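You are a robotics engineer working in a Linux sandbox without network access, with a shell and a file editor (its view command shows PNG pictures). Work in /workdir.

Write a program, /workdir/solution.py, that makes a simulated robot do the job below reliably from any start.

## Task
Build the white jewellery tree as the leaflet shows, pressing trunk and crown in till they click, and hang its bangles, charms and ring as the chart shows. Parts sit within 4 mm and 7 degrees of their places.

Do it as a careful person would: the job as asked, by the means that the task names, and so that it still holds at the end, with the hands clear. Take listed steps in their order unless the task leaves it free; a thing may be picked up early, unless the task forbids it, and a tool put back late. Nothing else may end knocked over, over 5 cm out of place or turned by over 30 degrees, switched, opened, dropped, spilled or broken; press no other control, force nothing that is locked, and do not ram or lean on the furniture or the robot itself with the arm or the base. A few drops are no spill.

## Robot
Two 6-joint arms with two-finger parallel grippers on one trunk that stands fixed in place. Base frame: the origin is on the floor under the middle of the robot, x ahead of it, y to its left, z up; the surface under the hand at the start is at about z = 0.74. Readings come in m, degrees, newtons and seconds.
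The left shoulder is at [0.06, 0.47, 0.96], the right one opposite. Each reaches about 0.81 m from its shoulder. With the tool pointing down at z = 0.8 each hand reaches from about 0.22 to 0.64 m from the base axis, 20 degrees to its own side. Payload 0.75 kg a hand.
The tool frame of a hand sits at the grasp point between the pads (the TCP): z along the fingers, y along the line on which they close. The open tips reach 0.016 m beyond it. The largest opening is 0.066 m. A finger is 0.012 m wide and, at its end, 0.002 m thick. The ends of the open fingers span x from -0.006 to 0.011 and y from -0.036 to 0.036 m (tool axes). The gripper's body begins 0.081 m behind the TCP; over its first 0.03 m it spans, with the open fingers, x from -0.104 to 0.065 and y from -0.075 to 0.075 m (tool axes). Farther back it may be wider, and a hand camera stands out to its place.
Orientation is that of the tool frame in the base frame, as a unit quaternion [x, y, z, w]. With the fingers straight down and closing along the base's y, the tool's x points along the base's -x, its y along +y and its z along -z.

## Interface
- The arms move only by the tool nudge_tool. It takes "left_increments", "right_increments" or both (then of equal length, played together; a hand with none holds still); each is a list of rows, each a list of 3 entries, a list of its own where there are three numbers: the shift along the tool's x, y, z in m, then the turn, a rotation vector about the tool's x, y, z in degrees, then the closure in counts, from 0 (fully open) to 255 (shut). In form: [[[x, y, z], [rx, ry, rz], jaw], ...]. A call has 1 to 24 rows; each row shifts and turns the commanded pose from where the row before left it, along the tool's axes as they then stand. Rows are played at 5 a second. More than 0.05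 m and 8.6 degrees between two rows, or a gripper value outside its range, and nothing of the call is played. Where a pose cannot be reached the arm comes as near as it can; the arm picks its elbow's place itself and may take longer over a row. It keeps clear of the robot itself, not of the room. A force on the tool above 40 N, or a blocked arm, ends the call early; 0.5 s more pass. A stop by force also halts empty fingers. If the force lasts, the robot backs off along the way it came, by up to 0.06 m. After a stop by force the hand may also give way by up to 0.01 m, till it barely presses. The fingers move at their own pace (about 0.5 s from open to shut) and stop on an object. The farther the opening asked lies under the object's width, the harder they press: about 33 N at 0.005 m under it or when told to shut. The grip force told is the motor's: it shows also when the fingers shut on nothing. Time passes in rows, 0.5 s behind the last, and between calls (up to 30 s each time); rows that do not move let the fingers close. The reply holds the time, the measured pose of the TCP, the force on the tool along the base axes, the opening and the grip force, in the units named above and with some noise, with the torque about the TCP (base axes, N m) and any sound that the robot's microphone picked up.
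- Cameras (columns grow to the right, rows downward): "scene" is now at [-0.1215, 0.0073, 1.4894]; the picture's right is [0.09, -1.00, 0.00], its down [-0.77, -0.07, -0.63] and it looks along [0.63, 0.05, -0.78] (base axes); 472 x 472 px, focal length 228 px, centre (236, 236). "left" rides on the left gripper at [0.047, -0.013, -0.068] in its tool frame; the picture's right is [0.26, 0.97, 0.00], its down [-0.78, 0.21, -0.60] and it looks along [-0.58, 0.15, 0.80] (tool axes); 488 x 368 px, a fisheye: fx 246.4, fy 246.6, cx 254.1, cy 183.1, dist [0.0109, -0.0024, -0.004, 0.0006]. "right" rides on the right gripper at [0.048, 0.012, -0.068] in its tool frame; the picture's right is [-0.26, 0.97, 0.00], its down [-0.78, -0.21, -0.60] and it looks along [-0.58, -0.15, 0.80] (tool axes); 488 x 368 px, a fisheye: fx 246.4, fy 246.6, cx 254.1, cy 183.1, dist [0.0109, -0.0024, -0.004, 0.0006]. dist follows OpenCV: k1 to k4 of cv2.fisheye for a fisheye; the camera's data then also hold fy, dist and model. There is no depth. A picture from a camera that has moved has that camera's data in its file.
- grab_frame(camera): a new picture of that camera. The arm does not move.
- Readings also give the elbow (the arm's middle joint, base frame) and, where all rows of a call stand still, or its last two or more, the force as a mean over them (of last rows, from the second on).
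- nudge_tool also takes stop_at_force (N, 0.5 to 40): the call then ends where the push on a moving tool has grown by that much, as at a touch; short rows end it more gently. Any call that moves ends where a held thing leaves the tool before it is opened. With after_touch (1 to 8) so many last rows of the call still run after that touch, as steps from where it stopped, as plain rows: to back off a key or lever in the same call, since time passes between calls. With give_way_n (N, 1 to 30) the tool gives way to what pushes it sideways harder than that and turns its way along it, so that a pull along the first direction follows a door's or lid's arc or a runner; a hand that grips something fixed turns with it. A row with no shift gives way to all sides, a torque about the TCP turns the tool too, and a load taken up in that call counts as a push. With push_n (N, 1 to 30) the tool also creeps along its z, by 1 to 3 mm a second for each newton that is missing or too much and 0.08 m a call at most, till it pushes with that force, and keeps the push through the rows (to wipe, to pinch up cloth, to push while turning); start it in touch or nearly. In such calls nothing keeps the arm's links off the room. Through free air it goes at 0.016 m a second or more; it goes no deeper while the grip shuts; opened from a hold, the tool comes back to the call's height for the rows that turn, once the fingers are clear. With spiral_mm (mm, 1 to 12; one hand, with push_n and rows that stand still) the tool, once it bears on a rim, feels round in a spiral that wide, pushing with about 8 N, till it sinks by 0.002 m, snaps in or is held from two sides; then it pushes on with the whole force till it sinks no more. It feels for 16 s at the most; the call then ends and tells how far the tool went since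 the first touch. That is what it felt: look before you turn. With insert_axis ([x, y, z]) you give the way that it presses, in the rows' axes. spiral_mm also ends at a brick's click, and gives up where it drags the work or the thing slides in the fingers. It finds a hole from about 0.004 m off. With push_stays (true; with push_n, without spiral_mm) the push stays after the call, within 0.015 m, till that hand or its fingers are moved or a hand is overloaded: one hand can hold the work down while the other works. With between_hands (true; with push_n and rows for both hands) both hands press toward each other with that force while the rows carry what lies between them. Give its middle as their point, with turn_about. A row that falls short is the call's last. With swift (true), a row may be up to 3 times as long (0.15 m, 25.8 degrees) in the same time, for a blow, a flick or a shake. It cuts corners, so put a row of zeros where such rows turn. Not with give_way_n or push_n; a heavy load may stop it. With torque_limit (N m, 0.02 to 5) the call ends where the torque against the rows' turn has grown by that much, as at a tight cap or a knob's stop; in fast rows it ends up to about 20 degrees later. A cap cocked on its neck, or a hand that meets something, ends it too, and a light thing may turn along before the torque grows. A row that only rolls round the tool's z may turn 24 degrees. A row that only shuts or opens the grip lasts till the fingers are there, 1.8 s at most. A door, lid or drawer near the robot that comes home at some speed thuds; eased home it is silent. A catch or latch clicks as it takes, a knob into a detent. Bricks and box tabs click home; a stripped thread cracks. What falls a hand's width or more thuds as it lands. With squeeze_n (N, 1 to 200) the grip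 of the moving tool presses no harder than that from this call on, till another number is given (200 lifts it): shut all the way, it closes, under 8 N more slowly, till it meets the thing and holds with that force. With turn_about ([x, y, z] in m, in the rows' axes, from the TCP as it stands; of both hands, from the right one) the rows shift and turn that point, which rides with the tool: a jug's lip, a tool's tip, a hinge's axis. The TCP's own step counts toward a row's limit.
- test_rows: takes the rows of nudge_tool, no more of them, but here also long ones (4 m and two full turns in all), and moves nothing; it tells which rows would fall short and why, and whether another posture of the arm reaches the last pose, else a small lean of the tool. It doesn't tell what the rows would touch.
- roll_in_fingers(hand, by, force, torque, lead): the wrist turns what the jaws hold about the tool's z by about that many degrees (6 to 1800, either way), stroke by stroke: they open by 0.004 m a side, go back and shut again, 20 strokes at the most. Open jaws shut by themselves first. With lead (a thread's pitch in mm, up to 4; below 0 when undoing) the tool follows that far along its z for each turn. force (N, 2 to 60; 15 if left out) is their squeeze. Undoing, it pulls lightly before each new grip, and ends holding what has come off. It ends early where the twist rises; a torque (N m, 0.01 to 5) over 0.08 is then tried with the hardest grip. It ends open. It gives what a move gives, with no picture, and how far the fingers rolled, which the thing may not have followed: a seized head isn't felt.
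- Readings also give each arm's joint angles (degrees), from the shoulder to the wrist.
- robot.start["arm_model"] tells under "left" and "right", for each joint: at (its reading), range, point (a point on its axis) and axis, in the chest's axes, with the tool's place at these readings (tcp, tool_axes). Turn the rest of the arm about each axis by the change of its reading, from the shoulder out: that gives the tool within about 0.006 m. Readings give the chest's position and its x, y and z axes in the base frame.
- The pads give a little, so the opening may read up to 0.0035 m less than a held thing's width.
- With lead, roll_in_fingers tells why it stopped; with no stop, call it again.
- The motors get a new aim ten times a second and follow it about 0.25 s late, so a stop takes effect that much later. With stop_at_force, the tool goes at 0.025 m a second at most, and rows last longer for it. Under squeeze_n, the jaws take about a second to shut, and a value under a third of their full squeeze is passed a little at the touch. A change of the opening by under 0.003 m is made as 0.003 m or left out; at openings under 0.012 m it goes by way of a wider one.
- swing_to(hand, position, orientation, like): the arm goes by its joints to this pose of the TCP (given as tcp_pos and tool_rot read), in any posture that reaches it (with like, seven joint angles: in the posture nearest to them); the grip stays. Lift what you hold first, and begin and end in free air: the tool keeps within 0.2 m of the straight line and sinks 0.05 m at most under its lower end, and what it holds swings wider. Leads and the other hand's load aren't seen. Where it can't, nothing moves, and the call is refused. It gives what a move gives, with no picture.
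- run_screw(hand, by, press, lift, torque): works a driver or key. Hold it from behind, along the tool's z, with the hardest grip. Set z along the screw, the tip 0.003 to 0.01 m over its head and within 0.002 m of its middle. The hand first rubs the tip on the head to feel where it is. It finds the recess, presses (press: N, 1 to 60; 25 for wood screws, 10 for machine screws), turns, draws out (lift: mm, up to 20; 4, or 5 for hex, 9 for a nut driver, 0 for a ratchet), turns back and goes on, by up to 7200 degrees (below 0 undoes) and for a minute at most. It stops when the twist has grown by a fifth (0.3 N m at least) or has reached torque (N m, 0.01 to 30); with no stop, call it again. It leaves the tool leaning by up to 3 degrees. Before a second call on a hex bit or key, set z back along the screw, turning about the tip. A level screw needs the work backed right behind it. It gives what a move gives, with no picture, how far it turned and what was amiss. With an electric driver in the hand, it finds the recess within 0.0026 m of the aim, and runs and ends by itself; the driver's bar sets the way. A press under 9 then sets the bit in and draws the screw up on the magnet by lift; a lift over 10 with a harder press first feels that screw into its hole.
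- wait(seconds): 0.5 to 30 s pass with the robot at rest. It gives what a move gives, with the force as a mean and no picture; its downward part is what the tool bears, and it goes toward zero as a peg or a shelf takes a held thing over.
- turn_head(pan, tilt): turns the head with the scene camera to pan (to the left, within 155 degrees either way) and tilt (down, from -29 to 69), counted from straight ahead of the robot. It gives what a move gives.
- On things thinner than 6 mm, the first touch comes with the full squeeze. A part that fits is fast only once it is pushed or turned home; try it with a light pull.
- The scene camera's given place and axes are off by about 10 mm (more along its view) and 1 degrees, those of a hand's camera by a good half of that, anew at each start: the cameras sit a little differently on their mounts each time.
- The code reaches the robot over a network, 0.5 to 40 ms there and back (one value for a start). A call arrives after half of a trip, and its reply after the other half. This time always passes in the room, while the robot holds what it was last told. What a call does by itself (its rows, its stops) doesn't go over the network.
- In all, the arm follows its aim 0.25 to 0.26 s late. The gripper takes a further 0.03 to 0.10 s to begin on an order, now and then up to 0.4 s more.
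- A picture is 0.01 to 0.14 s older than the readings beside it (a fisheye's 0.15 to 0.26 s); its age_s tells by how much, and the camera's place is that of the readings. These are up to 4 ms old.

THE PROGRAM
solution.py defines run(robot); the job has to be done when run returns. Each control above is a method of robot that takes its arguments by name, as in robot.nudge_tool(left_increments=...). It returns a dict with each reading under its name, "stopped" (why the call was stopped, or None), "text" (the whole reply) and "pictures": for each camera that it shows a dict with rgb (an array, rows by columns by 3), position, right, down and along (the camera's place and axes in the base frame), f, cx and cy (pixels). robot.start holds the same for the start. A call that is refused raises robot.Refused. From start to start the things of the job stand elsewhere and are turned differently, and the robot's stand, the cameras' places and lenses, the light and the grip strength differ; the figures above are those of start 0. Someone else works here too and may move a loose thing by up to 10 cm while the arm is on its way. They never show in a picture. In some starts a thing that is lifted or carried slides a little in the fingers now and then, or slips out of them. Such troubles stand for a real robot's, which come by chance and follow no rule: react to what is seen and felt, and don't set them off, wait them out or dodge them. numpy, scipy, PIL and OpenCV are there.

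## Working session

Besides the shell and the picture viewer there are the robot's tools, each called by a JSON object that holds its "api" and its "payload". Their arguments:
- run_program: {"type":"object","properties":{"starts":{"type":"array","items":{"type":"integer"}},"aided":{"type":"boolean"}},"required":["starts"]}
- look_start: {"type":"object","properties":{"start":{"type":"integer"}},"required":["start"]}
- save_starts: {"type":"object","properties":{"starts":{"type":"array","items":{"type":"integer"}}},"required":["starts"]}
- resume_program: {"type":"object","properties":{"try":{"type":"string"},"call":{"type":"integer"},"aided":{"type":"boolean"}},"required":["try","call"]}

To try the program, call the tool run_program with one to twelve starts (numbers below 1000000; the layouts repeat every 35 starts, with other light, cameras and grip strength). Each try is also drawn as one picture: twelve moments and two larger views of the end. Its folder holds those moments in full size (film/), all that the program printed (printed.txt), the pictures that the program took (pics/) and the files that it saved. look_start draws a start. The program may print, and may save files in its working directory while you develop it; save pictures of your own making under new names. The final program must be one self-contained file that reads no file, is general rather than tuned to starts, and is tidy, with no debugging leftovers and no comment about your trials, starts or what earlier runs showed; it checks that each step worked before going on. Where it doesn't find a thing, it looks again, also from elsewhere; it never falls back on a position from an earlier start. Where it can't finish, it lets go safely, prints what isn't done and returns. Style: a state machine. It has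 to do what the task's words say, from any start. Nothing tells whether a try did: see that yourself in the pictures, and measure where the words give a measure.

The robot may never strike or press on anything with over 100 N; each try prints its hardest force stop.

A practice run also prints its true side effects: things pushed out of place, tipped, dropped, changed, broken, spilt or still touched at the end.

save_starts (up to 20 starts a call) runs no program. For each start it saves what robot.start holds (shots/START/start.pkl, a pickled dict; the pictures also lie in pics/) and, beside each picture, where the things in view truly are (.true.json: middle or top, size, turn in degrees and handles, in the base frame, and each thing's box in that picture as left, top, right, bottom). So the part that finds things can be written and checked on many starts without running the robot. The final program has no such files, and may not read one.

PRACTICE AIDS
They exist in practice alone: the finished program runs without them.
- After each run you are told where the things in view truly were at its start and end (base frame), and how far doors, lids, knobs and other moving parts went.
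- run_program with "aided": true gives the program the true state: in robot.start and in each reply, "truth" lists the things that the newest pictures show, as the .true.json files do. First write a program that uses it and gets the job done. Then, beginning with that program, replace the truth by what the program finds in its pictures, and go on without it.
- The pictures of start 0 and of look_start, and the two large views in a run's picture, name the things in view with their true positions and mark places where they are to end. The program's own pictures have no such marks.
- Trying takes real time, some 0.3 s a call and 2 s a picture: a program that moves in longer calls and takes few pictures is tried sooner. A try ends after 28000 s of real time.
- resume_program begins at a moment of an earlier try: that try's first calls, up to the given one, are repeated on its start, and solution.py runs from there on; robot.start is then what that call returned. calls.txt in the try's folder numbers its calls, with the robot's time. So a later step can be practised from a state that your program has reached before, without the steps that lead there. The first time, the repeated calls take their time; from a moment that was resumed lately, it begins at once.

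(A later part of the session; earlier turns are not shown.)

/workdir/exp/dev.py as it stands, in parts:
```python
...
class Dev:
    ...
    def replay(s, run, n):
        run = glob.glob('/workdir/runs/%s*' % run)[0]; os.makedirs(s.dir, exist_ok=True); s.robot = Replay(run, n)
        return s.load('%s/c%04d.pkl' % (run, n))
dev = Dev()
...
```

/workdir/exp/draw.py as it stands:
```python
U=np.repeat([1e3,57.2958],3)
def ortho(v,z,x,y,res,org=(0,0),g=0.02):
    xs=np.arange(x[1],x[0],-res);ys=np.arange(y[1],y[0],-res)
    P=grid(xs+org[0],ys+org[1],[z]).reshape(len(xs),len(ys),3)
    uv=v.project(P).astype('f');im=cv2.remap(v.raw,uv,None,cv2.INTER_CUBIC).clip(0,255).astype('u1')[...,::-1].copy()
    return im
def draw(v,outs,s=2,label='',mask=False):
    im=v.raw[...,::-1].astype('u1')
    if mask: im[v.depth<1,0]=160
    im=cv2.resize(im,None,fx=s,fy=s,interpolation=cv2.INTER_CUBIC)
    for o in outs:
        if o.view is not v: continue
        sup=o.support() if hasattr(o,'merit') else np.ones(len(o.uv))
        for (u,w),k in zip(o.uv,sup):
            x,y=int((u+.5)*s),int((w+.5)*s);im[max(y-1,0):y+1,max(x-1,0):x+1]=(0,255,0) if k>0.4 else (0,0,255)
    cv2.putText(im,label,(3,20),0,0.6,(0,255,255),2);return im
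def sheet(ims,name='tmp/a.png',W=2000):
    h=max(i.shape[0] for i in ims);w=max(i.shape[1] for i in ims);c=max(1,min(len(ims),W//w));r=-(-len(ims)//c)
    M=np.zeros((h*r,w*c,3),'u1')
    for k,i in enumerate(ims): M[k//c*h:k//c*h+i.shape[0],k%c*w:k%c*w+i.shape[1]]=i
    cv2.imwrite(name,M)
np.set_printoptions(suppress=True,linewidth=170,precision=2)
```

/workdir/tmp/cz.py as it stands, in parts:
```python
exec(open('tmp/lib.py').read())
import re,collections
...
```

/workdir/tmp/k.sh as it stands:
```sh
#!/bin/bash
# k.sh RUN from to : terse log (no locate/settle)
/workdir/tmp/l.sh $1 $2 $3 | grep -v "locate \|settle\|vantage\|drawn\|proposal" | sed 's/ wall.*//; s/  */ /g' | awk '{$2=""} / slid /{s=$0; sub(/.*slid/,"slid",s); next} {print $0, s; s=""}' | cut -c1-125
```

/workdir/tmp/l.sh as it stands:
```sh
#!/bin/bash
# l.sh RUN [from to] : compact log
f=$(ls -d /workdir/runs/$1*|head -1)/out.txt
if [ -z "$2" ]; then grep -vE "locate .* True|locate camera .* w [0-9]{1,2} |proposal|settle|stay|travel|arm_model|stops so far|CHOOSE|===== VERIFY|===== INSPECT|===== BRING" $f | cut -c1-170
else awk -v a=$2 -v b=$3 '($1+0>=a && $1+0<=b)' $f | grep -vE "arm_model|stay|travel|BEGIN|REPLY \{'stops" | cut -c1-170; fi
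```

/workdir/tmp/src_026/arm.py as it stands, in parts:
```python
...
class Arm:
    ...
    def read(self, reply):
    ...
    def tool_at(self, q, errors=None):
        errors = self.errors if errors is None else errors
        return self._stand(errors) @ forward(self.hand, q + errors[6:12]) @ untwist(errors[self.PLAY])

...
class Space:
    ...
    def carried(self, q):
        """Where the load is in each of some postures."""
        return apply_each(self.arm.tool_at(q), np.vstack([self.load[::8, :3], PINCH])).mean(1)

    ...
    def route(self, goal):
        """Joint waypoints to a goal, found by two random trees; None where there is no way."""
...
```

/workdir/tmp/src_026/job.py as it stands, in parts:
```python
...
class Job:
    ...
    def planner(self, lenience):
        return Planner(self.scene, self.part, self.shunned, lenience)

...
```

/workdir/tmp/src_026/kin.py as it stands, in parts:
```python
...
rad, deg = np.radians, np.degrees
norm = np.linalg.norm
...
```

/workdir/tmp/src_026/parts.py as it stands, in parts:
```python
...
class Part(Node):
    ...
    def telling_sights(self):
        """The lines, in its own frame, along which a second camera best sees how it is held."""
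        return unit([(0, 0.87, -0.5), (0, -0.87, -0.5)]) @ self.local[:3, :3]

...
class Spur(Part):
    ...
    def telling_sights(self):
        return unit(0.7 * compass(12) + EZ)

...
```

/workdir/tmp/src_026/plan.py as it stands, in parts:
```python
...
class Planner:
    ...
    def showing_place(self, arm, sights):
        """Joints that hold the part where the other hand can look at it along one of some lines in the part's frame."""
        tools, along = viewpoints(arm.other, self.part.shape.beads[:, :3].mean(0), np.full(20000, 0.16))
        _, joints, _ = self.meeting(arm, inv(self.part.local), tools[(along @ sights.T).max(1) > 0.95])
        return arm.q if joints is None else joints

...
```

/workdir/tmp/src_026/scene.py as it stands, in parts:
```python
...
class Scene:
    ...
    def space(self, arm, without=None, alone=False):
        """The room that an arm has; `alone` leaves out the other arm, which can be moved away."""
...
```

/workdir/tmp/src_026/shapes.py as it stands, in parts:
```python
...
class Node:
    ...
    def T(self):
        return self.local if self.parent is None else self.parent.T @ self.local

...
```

```bash
cd /workdir; export OMP_NUM_THREADS=1 OPENBLAS_NUM_THREADS=1; cat > tmp/r74.py <<'E'
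exec(open('tmp/lib.py').read())
np.set_printoptions(suppress=True,precision=0,linewidth=200)
job=dev.replay('026_start74',883);sc=job.scene;arm=job.holder
print('tray',sc.tray.T[:3,3]*1e3,[s.T[:3,3]*1e3 for s in sc.signs])
goal=job.planner(0).showing_place(arm,job.part.telling_sights())
print(deg(arm.q),deg(goal),arm.tool_at(goal)[:3,3]*1e3,'other',arm.other.tool.T[:3,3]*1e3)
for k in range(4):
    sp=sc.space(arm);t=time.time();p=sp.route(goal)
    q=np.vstack([np.linspace(a,b,8) for a,b in itertools.pairwise([arm.q]+p)]);c=sp.carried(q)
    print(len(p),'%.1f'%(time.time()-t),c.max(0)*1e3,norm(np.diff(c,axis=0),axis=1).sum()*1e3,[sp.carried(x[None])[0]*1e3 for x in p])
for k in range(3):
    sp=sc.space(arm,alone=True);t=time.time();p=sp.route(goal)
    q=np.vstack([np.linspace(a,b,8) for a,b in itertools.pairwise([arm.q]+p)]);c=sp.carried(q)
    print('alone',len(p),'%.1f'%(time.time()-t),c.max(0)*1e3,norm(np.diff(c,axis=0),axis=1).sum()*1e3,[sp.carried(x[None])[0]*1e3 for x in p])
E
python3 tmp/r74.py; python3 tmp/cz.py 026_start68 026_start69 026_start72 026_start73 026_start75 026_start92 026_start96 026_start102 026_start106
```

```text
tray [505.  41. 740.] [array([ 728., -305.,  744.]), array([735., 403., 744.])]
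[ 25.  52.  51.  -8.  79. 115.] [ 57.  42.  92.   2. -28.  17.] [419. -89. 878.] other [487.  77. 953.]
('BRING', 'bangle') 1383 front 0.01 back 0.08 side 0.03 [222. 422. 602.]
('BRING', 'bough') 1402 front 0.00 back 0.04 side 0.02 [220. 379. 517.]
('BRING', 'charm') 516 front 0.00 back 0.00 side 0.00 [328. 494. 744.]
('BRING', 'crown') 156 front 0.00 back 0.00 side 0.00 [310. 443. 576.]
('BRING', 'ring') 249 front 0.01 back 0.00 side 0.00 [156. 339. 441.]
('BRING', 'spur') 379 front 0.02 back 0.00 side 0.00 [132. 253. 347.]
('BRING', 'trunk') 536 front 0.05 back 0.00 side 0.00 [204. 289. 352.]
('DRAW', 'bangle') 446 front 0.00 back 0.00 side 0.00 [110. 132. 141.]
('DRAW', 'bough') 410 front 0.02 back 0.03 side 0.00 [ 76.  92. 103.]
('DRAW', 'spur') 152 front 0.20 back 0.36 side 0.00 [ 79.  97. 111.]
('DRAW', 'trunk') 214 front 0.45 back 0.00 side 0.00 [ 77. 109. 123.]
('HAND_OVER', 'bangle') 315 front 0.11 back 0.00 side 0.00 [155. 234. 419.]
('HAND_OVER', 'bough') 657 front 0.07 back 0.00 side 0.00 [171. 254. 450.]
('HANG', 'bangle') 949 front 0.00 back 0.02 side 0.00 [216. 288. 310.]
('HANG', 'charm') 251 front 0.00 back 0.00 side 0.00 [331. 348. 363.]
('INSERT', 'bough') 241 front 0.00 back 0.00 side 0.00 [219. 285. 302.]
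('INSPECT', 'bangle') 1706 front 0.01 back 0.03 side 0.03 [179. 406. 666.]
('INSPECT', 'bough') 2019 front 0.03 back 0.04 side 0.02 [183. 335. 538.]
('INSPECT', 'charm') 483 front 0.02 back 0.00 side 0.07 [155. 321. 540.]
('INSPECT', 'crown') 151 front 0.01 back 0.00 side 0.11 [175. 279. 348.]
('INSPECT', 'ring') 206 front 0.13 back 0.00 side 0.20 [121. 169. 205.]
('INSPECT', 'spur') 491 front 0.03 back 0.14 side 0.00 [150. 268. 556.]
('INSPECT', 'trunk') 514 front 0.20 back 0.01 side 0.00 [142. 204. 300.]
15146 front 0.04 back 0.03 side 0.02 [176. 336. 560.]Traceback (most recent call last):
  File "/workdir/tmp/r74.py", line 9, in <module>
    q=np.vstack([np.linspace(a,b,8) for a,b in itertools.pairwise([arm.q]+p)]);c=sp.carried(q)
                                                                  ~~~~~~~^~
TypeError: can only concatenate list (not "NoneType") to list
```

```bash
cd /workdir; ls runs | sed 's/_start.*//' | sort | uniq -c | tr '\n' ' '; for f in runs/0{1[5-9],2[0-4],26}_*/out.txt; do grep -H "REPLY.*\(left the tool\|thud\)" $f | head -2 | cut -c1-150; done
```

```text
      2 005       3 014       3 015       2 018       8 019       3 023      10 024      10 025      10 026 runs/018_start13/out.txt: 397  444.6 REPLY {'heard': 'thud'}
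runs/018_start13/out.txt: 539  598.2 REPLY {'heard': 'thud'}
runs/018_start16/out.txt: 216  280.3 REPLY {'stopped': 'stopped in row 8 (left hand): the held thing left the tool; the commanded pose is now the meas
runs/018_start16/out.txt: 235  312.3 REPLY {'stopped': 'stopped in row 7 (left hand): the held thing left the tool; the commanded pose is now the meas
runs/023_start54/out.txt:1594 2237.9 REPLY {'stopped': 'stopped in row 17 (right hand): the held thing left the tool; the commanded pose is now the me
runs/023_start57/out.txt:1364 1968.7 REPLY {'heard': 'thud'}
runs/024_start36/out.txt:1353 2005.2 REPLY {'stopped': 'stopped in row 12 (right hand): the held thing left the tool; the commanded pose is now the me
runs/026_start106/out.txt: 955 1482.9 REPLY {'stopped': 'stopped in row 8 (right hand): the held thing left the tool; the commanded pose is now the me
runs/026_start74/out.txt: 888 1409.5 REPLY {'stopped': 'stopped in row 19 (left hand): the held thing left the tool; the commanded pose is now the mea
runs/026_start75/out.txt:1255 1991.1 REPLY {'stopped': 'stopped in row 12 (left hand): the held thing left the tool; the commanded pose is now the mea
```

```bash
cd /workdir; for s in 96 69 73 92 75 106 102; do echo == $s; grep "SETBACK" runs/026_start$s/out.txt | cut -c1-120; grep "REVIEW [a-z]" runs/026_start$s/out.txt | grep -v "=====" | awk -F'[][]' '{split($2,a," "); if (a[4]^2+a[5]^2+a[6]^2>25 || a[1]^2+a[2]^2+a[3]^2>7) print}' | cut -c1-120; done
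```

```text
== 96
 393  701.7 SETBACK INSERT the long right bough does not go in
 480  792.9 SETBACK INSERT the long right bough does not go in
 539  855.3 SETBACK INSERT the long right bough does not go in
 603  943.5 SETBACK INSERT the long right bough does not go in
1661 2625.3 REVIEW yellow bangle True True [-2.03 -0.12 -1.29  0.11  5.98 -0.03]
== 69
  94  206.5 SETBACK SET_DOWN the spur had to be put down
 107  247.3 SETBACK PICK the spur is not where it was
1031 1487.2 SETBACK INSERT the spur has turned too far in the fingers
1056 1544.4 SETBACK SET_DOWN the spur had to be put down
1191 1716.6 SETBACK INSERT the spur has turned too far in the fingers
1225 1793.8 SETBACK SET_DOWN the spur had to be put down
== 73
 133  246.6 SETBACK PICK the left arm has fallen short
 818 1241.6 SETBACK DRAW the short left bough does not come out
1479 2284.5 SETBACK HANG the right arm is held up
1539 2380.4 REVIEW green ring True True [ 0.31  0.5  -0.33  5.87 -0.    0.04]
1539 2380.4 REVIEW orange bangle True True [-0.55  0.05 -3.    1.43  6.1  -0.06]
1539 2380.4 REVIEW square charm True True [-0.29 -0.81  2.26 -0.89 -6.35  1.48]
== 92
 836 1275.5 SETBACK BRING the right arm has fallen short
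1475 2316.1 REVIEW long right bough True True [-0.23  0.87  0.43 -3.16 -3.43 -1.9 ]
1475 2316.1 REVIEW purple bangle True True [-2.96  0.75  1.37  0.58  1.95 -0.01]
== 75
1256 1991.9 SETBACK INSPECT something has fallen
== 106
 956 1483.6 SETBACK DRAW stopped in row 8 (right hand): the held thing left the tool; the commanded pose is now the meas
1397 2221.0 REVIEW blue bangle True True [ 1.9   0.54  2.07  0.89 -6.07  0.01]
== 102
```

```bash
cd /workdir; tmp/k.sh 026_start96 300 720 | cut -c1-95 | awk '/ at /{c++; if(c>3 && c%2) next} !/ at /{c=0} {print}' | head -120
```

```text
302  at [-0.48 0.16 16.29] tilt 0.5 1.1 0.0 slid [-0.23 -0.04 -0.01 -0.68 -0.37 -0.01]
305  at [ 0.32 0.39 12.22] tilt 1.5 0.9 0.0 slid [-0.15 -0.05 -0.16 -0.68 -0.38 -0. ]
308  at [ 0.08 -0.37 7.65] tilt 0.8 1.7 0.0 slid [-0.11 -0.07 -0.17 -0.75 -0.22 -0.04]
308  ===== PRESS crown 
309  pushed 2 [ 0.22 -0.07 1.78] [-6.7, 11.2, 3.4] 0.0159 
310  REPLY {'heard': 'snap'} 
310  pushed 6 [ 1.21 -0.59 0.45] [-2.3, 1.5, 10.6] 0.0161 
310  ===== RELEASE crown 
315  ===== VERIFY crown 
317  VERIFY crown True True [0.29 0.29 0.75] [ 0.28 0.26 0.75 0.11 -0.02 -0.23] 
317  ===== CHOOSE crown 
317  ===== PICK long right bough 
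317  plan left (20.4, 1) 0.0 home 
324  grip left 0.0138 0.0148 33.5 [-0.07 -1.34 12.23] 
324  ===== DRAW long right bough 
330  rose [-0.2 0.12 40.45] [4.5, -3.7, 0.4] 
330  ===== INSPECT long right bough 
335  place cost inf slid [-1.07 -0.48 1.56 0.07 1.87 0.48]
335  ===== HAND_OVER long right bough 
335  pass 17.1 [ 35. 32. 94. 80. 41. 114.] [ 50. 32. 82. -160. -25. 44.] 
346  grip right 0.0088 0.0076 33.2 [ 1.3 18.72 24.81] slid [ 0.08 -0.36 -0.08 -0.3 -0.09 0.17]
350  ===== INSPECT long right bough 
357  place cost 2.9 slid [ 0.16 1.25 0.5 0.12 -1.45 1.85]
357  ===== BRING long right bough 
362  ===== INSERT long right bough 
364  at [ 2.03 -1.27 24.75] tilt 2.5 0.5 0.0 slid [ 0.46 0.23 0.08 -0.37 2.12 -0.54]
369  at [ 0.99 -0.57 18.29] tilt 1.0 3.9 0.0 slid [ 0.51 0.3 0.03 -0.83 2.56 -0.45]
372  at [ 0.7 -0.57 14. ] tilt 0.8 4.4 0.0 slid [ 0.4 0.23 0.23 -0.96 2.59 -0.38]
375  at [ 0.85 -0.35 13.25] tilt 0.8 3.2 0.0 slid [ 0.41 0.26 0.14 -0.48 2.35 -0.55]
381  at [ 0.9 0.12 13.34] tilt 0.6 2.3 1.0 slid [ 0.39 0.21 0.24 -0.31 2.74 -0.36]
387  at [ 1.5 -0.46 12.67] tilt 2.6 4.9 0.0 slid [ 0.32 0.32 0.01 -0.85 3. -0.13]
393  at [ 0.76 -1.49 13.92] tilt 3.4 2.9 0.0 slid [ 0.19 0.25 0.05 -0.59 3.31 -0.44]
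393  SETBACK INSERT the long right bough does not go in 
393  ===== RECOVER long right bough 
398  rose [-1.83 1.1 9.43] [-0.5, 1.0, -1.4] 
398  ===== INSPECT long right bough 
406  place cost 2.6 slid [ 0.42 -0.06 -0.28 3.08 -1.01 -1.42]
406  ===== BRING long right bough 
411  ===== INSERT long right bough 
413  at [ 3.26 -0.81 24.61] tilt 3.6 -0.9 0.0 slid [ 0.11 0.32 0.35 -1.76 2.71 -0.1 ]
417  at [ 1.14 -1.63 18.12] tilt 1.6 3.7 0.0 slid [ 0.81 0.29 -0.29 -0.69 3.79 0.06]
420  at [-0.44 -1.03 15.88] tilt 1.0 3.8 0.0 slid [ 0.29 0.35 0.27 -1.62 3. -0.06]
423  at [ 0.75 -0.14 14.99] tilt 1.4 4.7 0.0 slid [ 0.81 0.25 -0.14 -0.65 3.91 0.03]
429  at [ 0.54 0.76 14.54] tilt 0.6 3.2 0.0 slid [ 0.64 0.17 0.05 -0.76 3.32 0.14]
435  at [ 1.61 -1.27 16.51] tilt 2.4 2.6 0.0 slid [ 0.44 0.26 0.03 -1.46 3.21 0.18]
446  at [ 0.2 -0.54 18.54] tilt 0.4 -5.4 0.0 slid [ 0.48 0.21 0.32 -1.16 3.17 0.04]
452  at [ 1.75 -1.58 19.83] tilt 0.6 2.4 1.0 slid [ 0.66 0.24 0.05 -1.05 3.48 0.05]
462  at [-0.02 -0.16 15.7 ] tilt 0.9 1.8 0.0 slid [ 0.74 0.17 -0.1 -0.56 3.21 -0.02]
468  at [-0. -0.03 14.35] tilt 0.7 5.3 0.0 slid [ 0.66 0.18 0.16 -0.93 3.26 0.15]
474  at [ 1.74 -0.5 13.47] tilt 1.5 3.9 0.0 slid [ 0.81 0.22 -0.02 0.01 3.64 -0.07]
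480  at [ 0.34 -0.58 14.96] tilt 2.3 3.7 0.0 slid [ 0.29 0.34 0.35 -0.64 3.03 -0.5 ]
480  SETBACK INSERT the long right bough does not go in 
480  ===== RECOVER long right bough 
483  ===== INSPECT long right bough 
489  place cost 2.7 slid [-0.46 0.28 0.13 -0.47 -0.76 -0.61]
489  ===== BRING long right bough 
494  ===== INSERT long right bough 
496  at [ 1.88 -1.37 24.99] tilt 3.2 -1.4 0.0 slid [ 0.53 0.05 0.46 -0.48 2.87 -0.26]
500  at [ 0.43 -0.63 18.83] tilt 1.4 3.8 0.0 slid [ 0.56 0.14 0.65 -0.82 3.39 -0.3 ]
503  at [-1.72 -0.12 16.27] tilt 0.4 4.1 0.0 slid [ 0.33 -0.02 0.67 -0.91 2.55 -0.09]
506  at [-1.73 -0.35 14.41] tilt 0.8 4.6 0.0 slid [ 0.37 0.09 0.54 -1.18 2.64 -0.14]
512  at [ 1.11 -0.32 13.59] tilt 0.1 3.7 0.0 slid [ 0.48 0.16 0.48 -1.23 3.05 -0.16]
518  at [ 1.25 0.17 13.34] tilt 2.3 4.0 0.0 slid [ 0.49 0.14 0.36 -0.91 2.88 -0.1 ]
524  at [ 2.49 -0.65 12.77] tilt 2.3 3.4 0.0 slid [ 0.37 0.18 0.49 -0.73 3.36 -0.17]
530  at [ 1.77 -0.59 12.53] tilt 1.7 1.9 1.0 slid [ 0.62 0.29 0.33 1.2 4.12 -0.89]
536  at [ 1.35 -1.08 12.62] tilt 1.1 -3.4 0.0 slid [ 0.67 0.19 0.68 1.62 3.95 -0.98]
539  SETBACK INSERT the long right bough does not go in 
539  ===== RECOVER long right bough 
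543  rose [ 1.61 -0.15 10.48] [3.9, 2.8, -1.3] 
557  REBASE [495.96 64.62 740. 0. 0. 0.01] 
557  REBASE [55.02 0.23 32.79 -0.01 0. -0.27] 
557  ===== INSPECT long right bough 
564  place cost 2.9 slid [-0.05 -0.08 0.98 4.62 -1.82 -2.2 ]
564  ===== BRING long right bough 
571  ===== INSERT long right bough 
573  at [ 1.51 -0.18 23.12] tilt 2.2 -0.8 0.0 slid [ 0.27 0.09 0.22 -0.26 2.12 -0.32]
576  at [-0.07 0.4 18.66] tilt 2.5 3.1 0.0 slid [ 0.3 0.03 0.32 -1.31 3.43 0.15]
579  at [-1.89 -0.1 14.14] tilt 1.0 2.9 0.0 slid [ 0.33 0.12 0.18 -1.42 3.38 0.15]
582  at [-0.94 0.44 14.05] tilt 0.8 3.5 0.0 slid [ 0.41 0.15 0.18 -1.49 2.35 0.07]
588  at [ 1.68 -0.35 13.17] tilt 2.6 -3.7 0.0 slid [ 0.7 0.27 0.02 -0.93 3.86 -0.2 ]
594  at [ 2.54 -0.83 12.4 ] tilt 1.8 4.0 0.0 slid [ 0.54 0.27 0.2 -0.22 4.06 -0.18]
600  at [ 1.64 -0.69 12.67] tilt 0.1 4.1 1.0 slid [ 0.52 0.22 0.24 -0.09 4.22 -0.32]
603  SETBACK INSERT the long right bough does not go in 
603  ===== RECOVER long right bough 
607  rose [-3.41 2.01 9.48] [-2.2, -1.7, -1.0] 
607  ===== HAND_OVER long right bough 
607  pass 25.5 [ 60. 28. 98. 124. -35. -60.] [ 43. 41. 103. -50. -54. 111.] 
617  grip left 0.0052 0.0062 33.2 [ 0.04 73.25 24.9 ] slid [ 0.24 -0.28 -0.12 2.8 -1.38 -0.87]
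621  ===== INSPECT long right bough 
627  place cost inf slid [-0.26 1.06 0.3 -1.02 -0.39 0.39]
627  ===== HAND_OVER long right bough 
627  pass 14.8 [ 28. 41. 102. -78. -66. 68.] [ 72. 49. 64. 113. -69. 136.] 
645  grip right 0.0083 0.0076 32.5 [ 1.5 18.03 24.49] slid [-0.2 0.02 -0.08 -0.17 0.11 -0.13]
649  ===== INSPECT long right bough 
655  place cost 3.5 slid [-0. -0.55 0.11 -0.3 -0.18 0.29]
655  ===== BRING long right bough 
659  ===== INSERT long right bough 
661  at [ 0.19 -1.29 26.26] tilt 0.5 0.2 0.0 slid [ 0.03 0.46 -0.81 0.19 -0.06 -0.13]
665  at [ 0.04 -0.12 17.82] tilt 0.8 4.7 0.0 slid [-0.05 0.3 -0.87 0.49 -0.47 0.13]
668  at [ 0.17 0.71 18.51] tilt 0.5 4.8 1.0 slid [-0.09 0.35 -0.91 0.59 -0.37 0.21]
671  at [ 0.28 -0.11 15.8 ] tilt 0.1 4.7 0.0 slid [-0.03 0.34 -1.04 0.59 -0.72 0.09]
677  at [-0.12 0.12 11.07] tilt 0.4 4.3 0.0 slid [-0.05 0.31 -0.97 0.16 -0.41 0.26]
683  at [-0.22 0.41 3.96] tilt 1.2 5.7 0.0 slid [-0.02 0.19 -0.49 0.36 0.86 0.28]
686  ===== RELEASE long right bough 
691  ===== VERIFY long right bough 
693  VERIFY long right bough True True [-0.14 0.28 0.23] [-0.12 0.23 0.22 -2.13 -0.52 0.3 ] 
693  ===== CHOOSE long right bough 
693  ===== PICK long left bough 
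693  plan left (6.7, 0) 0.0 home 
701  grip left 0.0078 0.008 33.3 [ 0.1 11.96 23.12] 
701  ===== DRAW long left bough 
708  rose [ 0.45 -0.57 38.43] [-2.1, -0.1, 0.4] 
708  ===== INSPECT long left bough 
714  place cost 2.0 slid [ 0.36 -0.39 -0.23 -2. -1. 0.34]
714  ===== BRING long left bough 
719  ===== INSERT long left bough 
```

```bash
cd /workdir; ls runs/026_start96/v038[0-9]* runs/026_start96/v0524* runs/026_start96/v0357*; python3 - <<'E'
import cv2,numpy as np,glob
a=[cv2.imread(glob.glob('runs/026_start96/v%04d_long*'%n)[0]) for n in (357,384)]
cv2.imwrite('tmp/a.png',cv2.resize(np.vstack(a),None,fx=0.85,fy=0.85,interpolation=cv2.INTER_AREA))
E
tmp/l.sh 026_start96 375 381 | cut -c1-230
```

```text
runs/026_start96/v0357_camera.jpg
runs/026_start96/v0357_long_right_bough.jpg
runs/026_start96/v0380_camera.jpg
runs/026_start96/v0381_camera.jpg
runs/026_start96/v0381_long_right_bough.jpg
runs/026_start96/v0383_camera.jpg
runs/026_start96/v0384_camera.jpg
runs/026_start96/v0384_long_right_bough.jpg
runs/026_start96/v0386_camera.jpg
runs/026_start96/v0387_camera.jpg
runs/026_start96/v0387_long_right_bough.jpg
runs/026_start96/v0389_camera.jpg
runs/026_start96/v0524_camera.jpg
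runs/026_start96/v0524_long_right_bough.jpg
 375  686.0 locate camera blur 0.4 share 0.79 w 150 True  [-0.06  0.06 -0.08 -0.01  0.    0.03] [0.26 0.2  0.24 0.05 0.06 0.07] | 0.89/49 0.98/30 0.92/6 0.27/4 0.68/25 0.
 375  686.0 locate long right bough blur 1.4 share 0.56 w 92 True  [-0.17  0.64 -0.42  0.71 -0.21  0.2 ] [0.26 0.21 0.15 0.18 0.38 0.46] | 0.65/79
 375  686.0 slid [ 0.41  0.26  0.14 -0.48  2.35 -0.55]
 375  686.0 at [ 0.85 -0.35 13.25] tilt 0.8 3.2 0.0
 376  688.7 settle right [-0.85  0.35 -2.   -0.14  0.36 -0.34] step [ 0.18 -0.03  0.  ] got [ 0.13 -0.13 -0.06] lead [ 0.19 -2.49 -0.53 -0.21  0.    0.38] [0. 0. 0.]
 377  688.7 locate camera blur 0.2 share 0.73 w 370 True  [-0.    0.01  0.08  0.01  0.    0.  ] [0.24 0.29 0.16 0.07 0.06 0.05] | 0.89/13 0.95/80 0.63/73 0.64/132 0.73/72
 378  688.7 locate camera blur 0.4 share 0.80 w 136 True  [-0.01  0.08 -0.04 -0.02 -0.01  0.02] [0.25 0.19 0.22 0.05 0.06 0.07] | 0.90/45 0.98/30 0.88/4 0.37/5 0.68/22 0.
 378  688.7 locate long right bough blur 1.4 share 0.55 w 92 True  [-0.4   0.53 -0.46  0.78 -0.18 -0.38] [0.27 0.2  0.15 0.18 0.38 0.46] | 0.64/78
 378  688.7 slid [ 0.29  0.23  0.24 -0.63  2.69 -0.54]
 378  688.7 at [ 1.84 -0.33 13.46] tilt 0.3 -4.4 0.0
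 379  691.3 settle right [-1.84  0.33 -2.   -0.04  0.06  0.2 ] step [-0.07  0.12  0.  ] got [-0.14 -0.02 -0.05] lead [-0.02 -0.52 -0.48  0.05 -0.06 -0.22] [0. 1. 0.]
 380  691.3 locate camera blur 0.2 share 0.72 w 370 True  [ 0.01 -0.03  0.07 -0.02 -0.01 -0.  ] [0.23 0.28 0.15 0.07 0.06 0.05] | 0.90/13 0.95/79 0.61/72 0.63/132 0.72/74
 381  691.3 locate camera blur 0.4 share 0.80 w 143 True  [-0.05 -0.   -0.1   0.01  0.02 -0.01] [0.25 0.19 0.23 0.05 0.06 0.07] | 0.87/52 0.98/31 0.90/6 0.36/4 0.72/22 0.
 381  691.3 locate long right bough blur 1.4 share 0.57 w 92 True  [-0.39  0.46 -0.31  0.47 -0.07 -0.06] [0.25 0.21 0.15 0.18 0.37 0.45] | 0.63/78
 381  691.3 slid [ 0.39  0.21  0.24 -0.31  2.74 -0.36]
 381  691.3 at [ 0.9   0.12 13.34] tilt 0.6 2.3 1.0
```

View /workdir/tmp/a.png

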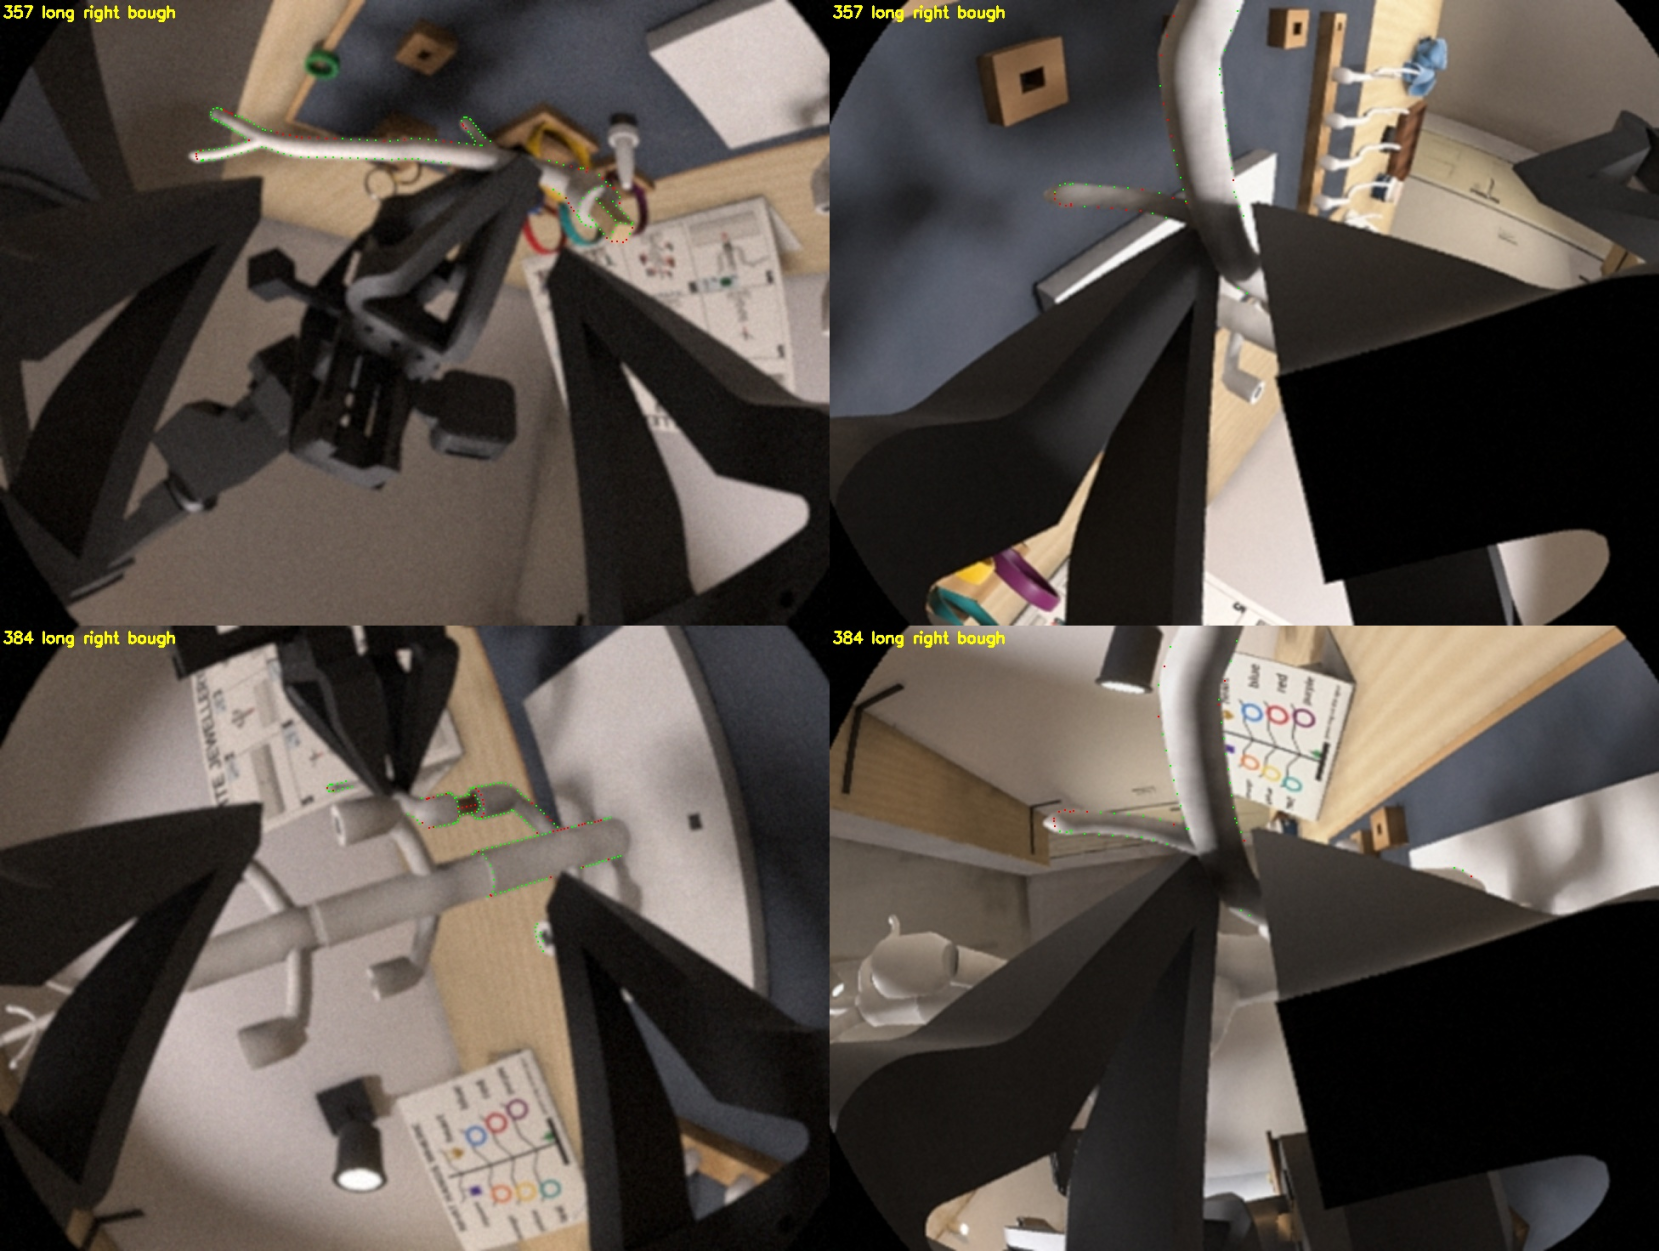

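```bash
cd /workdir; (tmp/k.sh 026_start69 55 150; echo ...; tmp/k.sh 026_start69 960 1330) | cut -c1-110 | grep -v "REBASE\|== RECOVER\|== DRAW\|rose\|== INSPECT\|== RELEASE" | awk '/ at /{c++; if(c>3 && c%3) next} !/ at /{c=0} {print}' | head -130
```

```text
62  views 19 [array([0.97, 0.98, 1.06]), array([0.94, 0.99, 1.07])] 
62  FOUND long trunk True 0.74 [-105.8 159.47 37.53] [0.2 0.98 0. ] 
62  FOUND spur True 0.72 [150.05 57.07 38.53] [-0. -0.01 1. ] 
62  FOUND green ring True 0.43 [-190.06 -81.07 4.55] [-0.03 0.02 -1. ] 
62  ===== CHOOSE 
62  ===== FIND spur 
70  ===== PICK spur 
70  plan right (4.5, 0) 0.0 [125. 160. 26.2] 
77  grip right 0.0115 0.0125 33.2 [-1.16 -0.58 28.25] 
87  place cost inf slid [ 0.64 1.84 -0.74 -30.36 -0.75 -19.88]
87  ===== HAND_OVER spur 
87  ===== SET_DOWN spur 
94  SETBACK SET_DOWN the spur had to be put down 
94  ===== FIND spur 
105  ===== PICK spur 
105  plan right (21.2, 1) 0.0 [125. 160. 26.2] 
107  SETBACK PICK the spur is not where it was 
109  ===== FIND spur 
116  ===== PICK spur 
116  plan right (17.1, 1) 0.0 [125. 160. 26.2] 
125  grip right 0.0219 0.023 33.1 [-1.2 -2.14 0.66] 
137  place cost inf slid [-0.53 2.26 2.09 88.86 0.67 16.93]
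137  ===== HAND_OVER spur 
137  pass 9.8 [34. 49. 71. 73. 66. 11.] [ 44. 30. 99. -98. -28. -3.] 
148  grip left 0.0115 0.0125 32.9 [ 0.11 1.29 28.25] slid [ 0.09 -0.03 -0.35 -0.46 0.42 0.22]
...
962  at [ 0.05 -0.24 1.21] tilt 1.6 3.2 0.0 slid [-0.04 -0.52 -0.56 0.04 0.27 -0.31]
967  ===== VERIFY short left bough 
969  VERIFY short left bough True True [ 1.11 -0.34 0.08] [ 0.76 -0.18 0.07 -2.19 -0.56 0.25] 
969  ===== CHOOSE short left bough 
969  ===== PICK spur 
969  plan left (10.7, 0) 0.0 home 
977  grip left 0.0126 0.0134 33.5 [-1.69 1.35 19.25] 
992  place cost 2.0 slid [ 0.14 0.08 -0.03 -1.51 -0.47 0.24]
992  ===== BRING spur 
997  ===== INSERT spur 
999  at [ 0.24 -0.81 25.54] tilt 2.1 0.4 0.0 slid [ 0.02 0.08 -0.16 1.63 -0.05 1.38]
1003  at [-1.6 0.62 16.62] tilt 1.3 2.3 0.0 slid [ 0.31 0.19 -0.37 2.37 0.58 0.92]
1006  at [-0.04 -0.24 14.1 ] tilt 1.2 5.0 0.0 slid [ 0.28 0.18 -0.32 1.8 0.42 0.48]
1015  at [-0.41 0.41 13.83] tilt 4.5 7.3 0.0 slid [-0.38 0.09 0.37 1.69 7.75 0.58]
1028  at [-0.12 0.24 14.08] tilt 3.0 5.8 0.0 slid [-0.68 0.24 0.82 1.84 11.33 0.51]
1031  SETBACK INSERT the spur has turned too far in the fingers slid [-1.03 0.33 1.19 11.47 12.41 4.72]
1043  place cost inf slid [ 0.39 0.06 -0.36 -0.07 0.31 -0.2 ]
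1043  ===== HAND_OVER spur 
1047  place cost inf slid [-0.06 -0.1 -0.09 -1.08 -0.43 -0.41]
1047  ===== HAND_OVER spur 
1047  ===== SET_DOWN spur 
1056  SETBACK SET_DOWN the spur had to be put down 
1056  ===== FIND spur 
1071  ===== PICK spur 
1071  plan left (14.7, 1) 0.0 home 
1080  grip left 0.0219 0.023 32.9 [-1.31 1.84 -0.06] 
1087  place cost inf slid [ 0.25 -1.09 -1.16 -7.95 -2.98 -2.64]
1087  ===== HAND_OVER spur 
1087  pass 9.2 [ 61. 56. 45. -162. -39. 1.] [ 22. 22. 140. 132. 59. -77.] 
1098  grip right 0.0115 0.0125 33.3 [ 0.88 0.95 28.25] slid [ 0.02 -0.13 -0.32 -1.41 -0.63 -0.43]
1112  place cost 0.6 slid [-0. -0.16 0.45 3.9 0.61 2.59]
1112  ===== BRING spur 
1116  ===== INSERT spur 
1118  at [ 0.54 -0.67 23.47] tilt 0.9 -2.1 0.0 slid [-0. 0.2 -0.58 -0.69 -0.47 -0.43]
1122  at [-0.61 0.68 17.82] tilt 0.4 3.6 0.0 slid [-0.02 0.19 -0.48 -0.23 -0.33 -0.18]
1125  at [-0.92 -0.7 14.5 ] tilt 0.1 5.1 0.0 slid [-0.01 0.12 -0.58 -0.35 -0.51 -0.14]
1134  at [-0.4 -0.3 13.94] tilt 2.6 5.3 0.0 slid [-0.04 0.21 -0.11 -0.28 3.86 -0.04]
1146  at [-0.43 0.04 13.87] tilt 0.3 5.3 0.0 slid [-0.01 0.09 0.25 0.18 6.33 0.37]
1155  at [-0.43 -0.12 13.74] tilt 1.0 6.1 0.0 slid [-0.01 0.1 0.62 -0.27 10.26 -0.02]
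1164  at [-0.33 -0.06 9.25] tilt 1.9 7.4 0.0 slid [ 0.01 0.14 0.49 0.05 9.43 -0.01]
1173  at [-0.85 -0.55 7.01] tilt 4.0 9.0 0.0 slid [ 0.15 0.06 0.82 -1.06 15.34 0.23]
1182  at [-0.05 0.34 5.92] tilt 1.4 5.8 0.0 slid [-0.26 0.31 -0.03 -0.69 17.11 -0.66]
1191  SETBACK INSERT the spur has turned too far in the fingers slid [ 0.33 0.33 0.27 -0.37 21.34 -0.6 ]
1213  place cost inf slid [ 0.25 -1.92 -0.54 83.67 18.65 26.4 ]
1213  ===== HAND_OVER spur 
1218  place cost inf slid [-0.23 0.1 -0.5 -2.44 -0.89 -0.32]
1218  ===== HAND_OVER spur 
1218  ===== SET_DOWN spur 
1225  SETBACK SET_DOWN the spur had to be put down 
1225  ===== FIND spur 
1232  ===== PICK spur 
1232  plan left (17.2, 1) 0.0 home 
1241  grip left 0.0219 0.023 33.2 [ 0.38 -0.78 -0.23] 
1252  place cost inf slid [ -0.22 0.48 2.02 25.23 2.55 -54.74]
1252  ===== HAND_OVER spur 
1252  pass 9.5 [ 21. 29. 127. -68. -60. -22.] [ 69. 53. 66. -86. 32. -145.] 
1264  grip right 0.0117 0.0125 33.1 [-1.29 -0.18 28.25] slid [-0.28 0.17 0.89 0.09 -0.09 0.37]
1274  place cost 0.6 slid [-0.26 0.46 -0.44 0.18 1.02 -0.19]
1274  ===== BRING spur 
1278  ===== INSERT spur 
1280  at [-1.59 1.15 23.53] tilt 0.8 -1.7 0.0 slid [ 0.05 -0.08 -0.19 0.19 -0.96 0.21]
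1283  at [-0.52 -0.11 18.15] tilt 1.8 -0.8 0.0 slid [ 0.03 -0.27 -0.16 -0.07 -0.71 0.58]
1286  at [-0.61 1.12 17.83] tilt 0.6 3.5 0.0 slid [-0.02 -0.05 0.06 0.33 -0.39 0.24]
1295  at [ 0.85 -0.16 15.12] tilt 0.8 3.2 0.0 slid [ 0.03 -0.23 -0.02 -0.15 -0.6 0.41]
1304  at [-0.45 -0.27 8.78] tilt 1.1 3.8 0.0 slid [ 0.03 -0.02 -0.12 -0.06 -0.45 0.04]
1313  at [-0.33 -0.19 5.11] tilt 0.9 4.1 1.0 slid [ 0.05 -0.06 -0.05 -0.08 -0.16 0.2 ]
1324  ===== VERIFY spur 
1326  VERIFY spur True True [-0.39 -0.41 -0.13] [-0.31 -0.43 -0.13 0.1 0.31 -0. ] 
1326  ===== CHOOSE spur 
1326  ===== FIND green ring 
```

```bash
cd /workdir; cat > tmp/st.py <<'E'
import sys,glob,re,collections
C=collections.defaultdict(list)
for pat in sys.argv[1:]:
  for f in sorted(glob.glob('runs/%s*/out.txt'%pat)):
    part=''
    for l in open(f):
        if '=====' in l: part=' '.join(l.split('=====')[1].split(' wall')[0].split()[-1:])
        if 'SETBACK' in l:
            m=re.sub(r'(long|medium|short|left|right|teal|purple|yellow|red|orange|blue|square|heart) ','',l.split('SETBACK')[1].strip());m=re.sub(r'\d+','',m)[:50]
            C[part,m].append(f.split('/')[1].split('start')[1])
for k in sorted(C): print(k,dict(collections.Counter(C[k])))
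E
python3 tmp/st.py 023 024 026; cat > tmp/sp.py <<'E'
import sys,glob,re
for pat in sys.argv[1:]:
  for f in sorted(glob.glob('runs/%s*/out.txt'%pat)):
    part='';out=[];n=0
    for l in open(f):
        if '=====' in l:
            w=l.split('=====')[1].split(' wall')[0].split();part=w[-1]
            if n: out.append('ins%d/%s'%(n,slid));n=0
            st=w[0]
        if part!='spur': continue
        if ' grip ' in l: out.append('g%.0f'%float(l.split('[')[1].strip().strip(']').split()[2]))
        if ' slid ' in l: v=[float(x) for x in l.split('[')[1].strip().strip(']').split()];slid='%.0f'%v[4]
        if ' at [' in l: n+=1
        if 'SETBACK' in l: out.append('X')
        if 'VERIFY spur T' in l: out.append('|')
    print(f.split('/')[1],*out)
E
python3 tmp/sp.py 023 024 026
```

```text
('bangle', 'BRING something has fallen') {'36': 1}
('bangle', 'BRING stopped in row  (hand): the held thing the t') {'54': 1}
('bangle', 'DRAW stopped in row  (hand): the held thing the to') {'106': 1}
('bangle', 'INSPECT something has fallen') {'75': 1}
('bangle', 'PICK the arm is held up') {'43': 1}
('bangle', 'SURVEY the bangle is nowhere to be seen') {'36': 7}
('bough', 'DRAW the bough does not come out') {'39': 1, '73': 1}
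('bough', 'HAND_OVER the arm has fallen short') {'54': 1}
('bough', 'HAND_OVER the bough is not where it was') {'54': 2}
('bough', 'INSERT the arm is held up') {'54': 1}
('bough', 'INSERT the bough does not go in') {'54': 1, '96': 4}
('bough', 'INSERT the bough has turned too far in the fingers') {'36': 1}
('bough', 'INSERT the bough is not seen in the hand') {'54': 1}
('bough', 'INSPECT something has fallen') {'74': 1}
('bough', 'PICK the arm has fallen short') {'52': 1}
('bough', 'PICK the bough is not where it was') {'49': 1}
('bough', 'SURVEY the bough is nowhere to be seen') {'74': 12}
('charm', 'HAND_OVER the charm is not where it was') {'49': 1}
('charm', 'HAND_OVER the fingers have missed the charm') {'49': 1}
('charm', 'HANG the arm is held up') {'73': 1}
('charm', 'HANG the charm is not seen in the hand') {'49': 1}
('charm', 'INSPECT the charm is not seen in the hand') {'57': 1}
('charm', 'PICK no hand can take the charm') {'57': 3}
('charm', 'PICK the charm is not where it was') {'59': 1}
('charm', 'RELEASE something has fallen') {'57': 1}
('charm', 'SURVEY the charm is nowhere to be seen') {'49': 1, '57': 1}
('crown', 'BRING a move of the arm was refused: it found no w') {'57': 4}
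('crown', 'INSERT the arm is held up') {'49': 1}
('crown', 'RECOVER the crown does not come out') {'49': 1}
('ring', 'PICK the green ring is not where it was') {'49': 1, '54': 1, '59': 1}
('spur', 'BRING the arm has fallen short') {'92': 1}
('spur', 'INSERT the spur does not go in') {'39': 1}
('spur', 'INSERT the spur has turned too far in the fingers') {'39': 1, '69': 2}
('spur', 'PICK no hand can take the spur') {'39': 3}
('spur', 'PICK the arm has fallen short') {'73': 1}
('spur', 'PICK the spur is not where it was') {'69': 1}
('spur', 'SET_DOWN the spur had to be put down') {'39': 1, '69': 3}
('spur', 'SURVEY the spur is nowhere to be seen') {'48': 1}
('trunk', 'INSERT the trunk does not go in') {'68': 1}
('trunk', 'PICK no hand can take the trunk') {'42': 6}
('trunk', 'PICK the trunk is not where it was') {'48': 1, '59': 1}
('trunk', 'SURVEY the trunk is nowhere to be seen') {'59': 1}Traceback (most recent call last):
  File "/workdir/tmp/sp.py", line 8, in <module>
    if n: out.append('ins%d/%s'%(n,slid));n=0
                                   ^^^^
NameError: name 'slid' is not defined. Did you mean: 'slice'?
```

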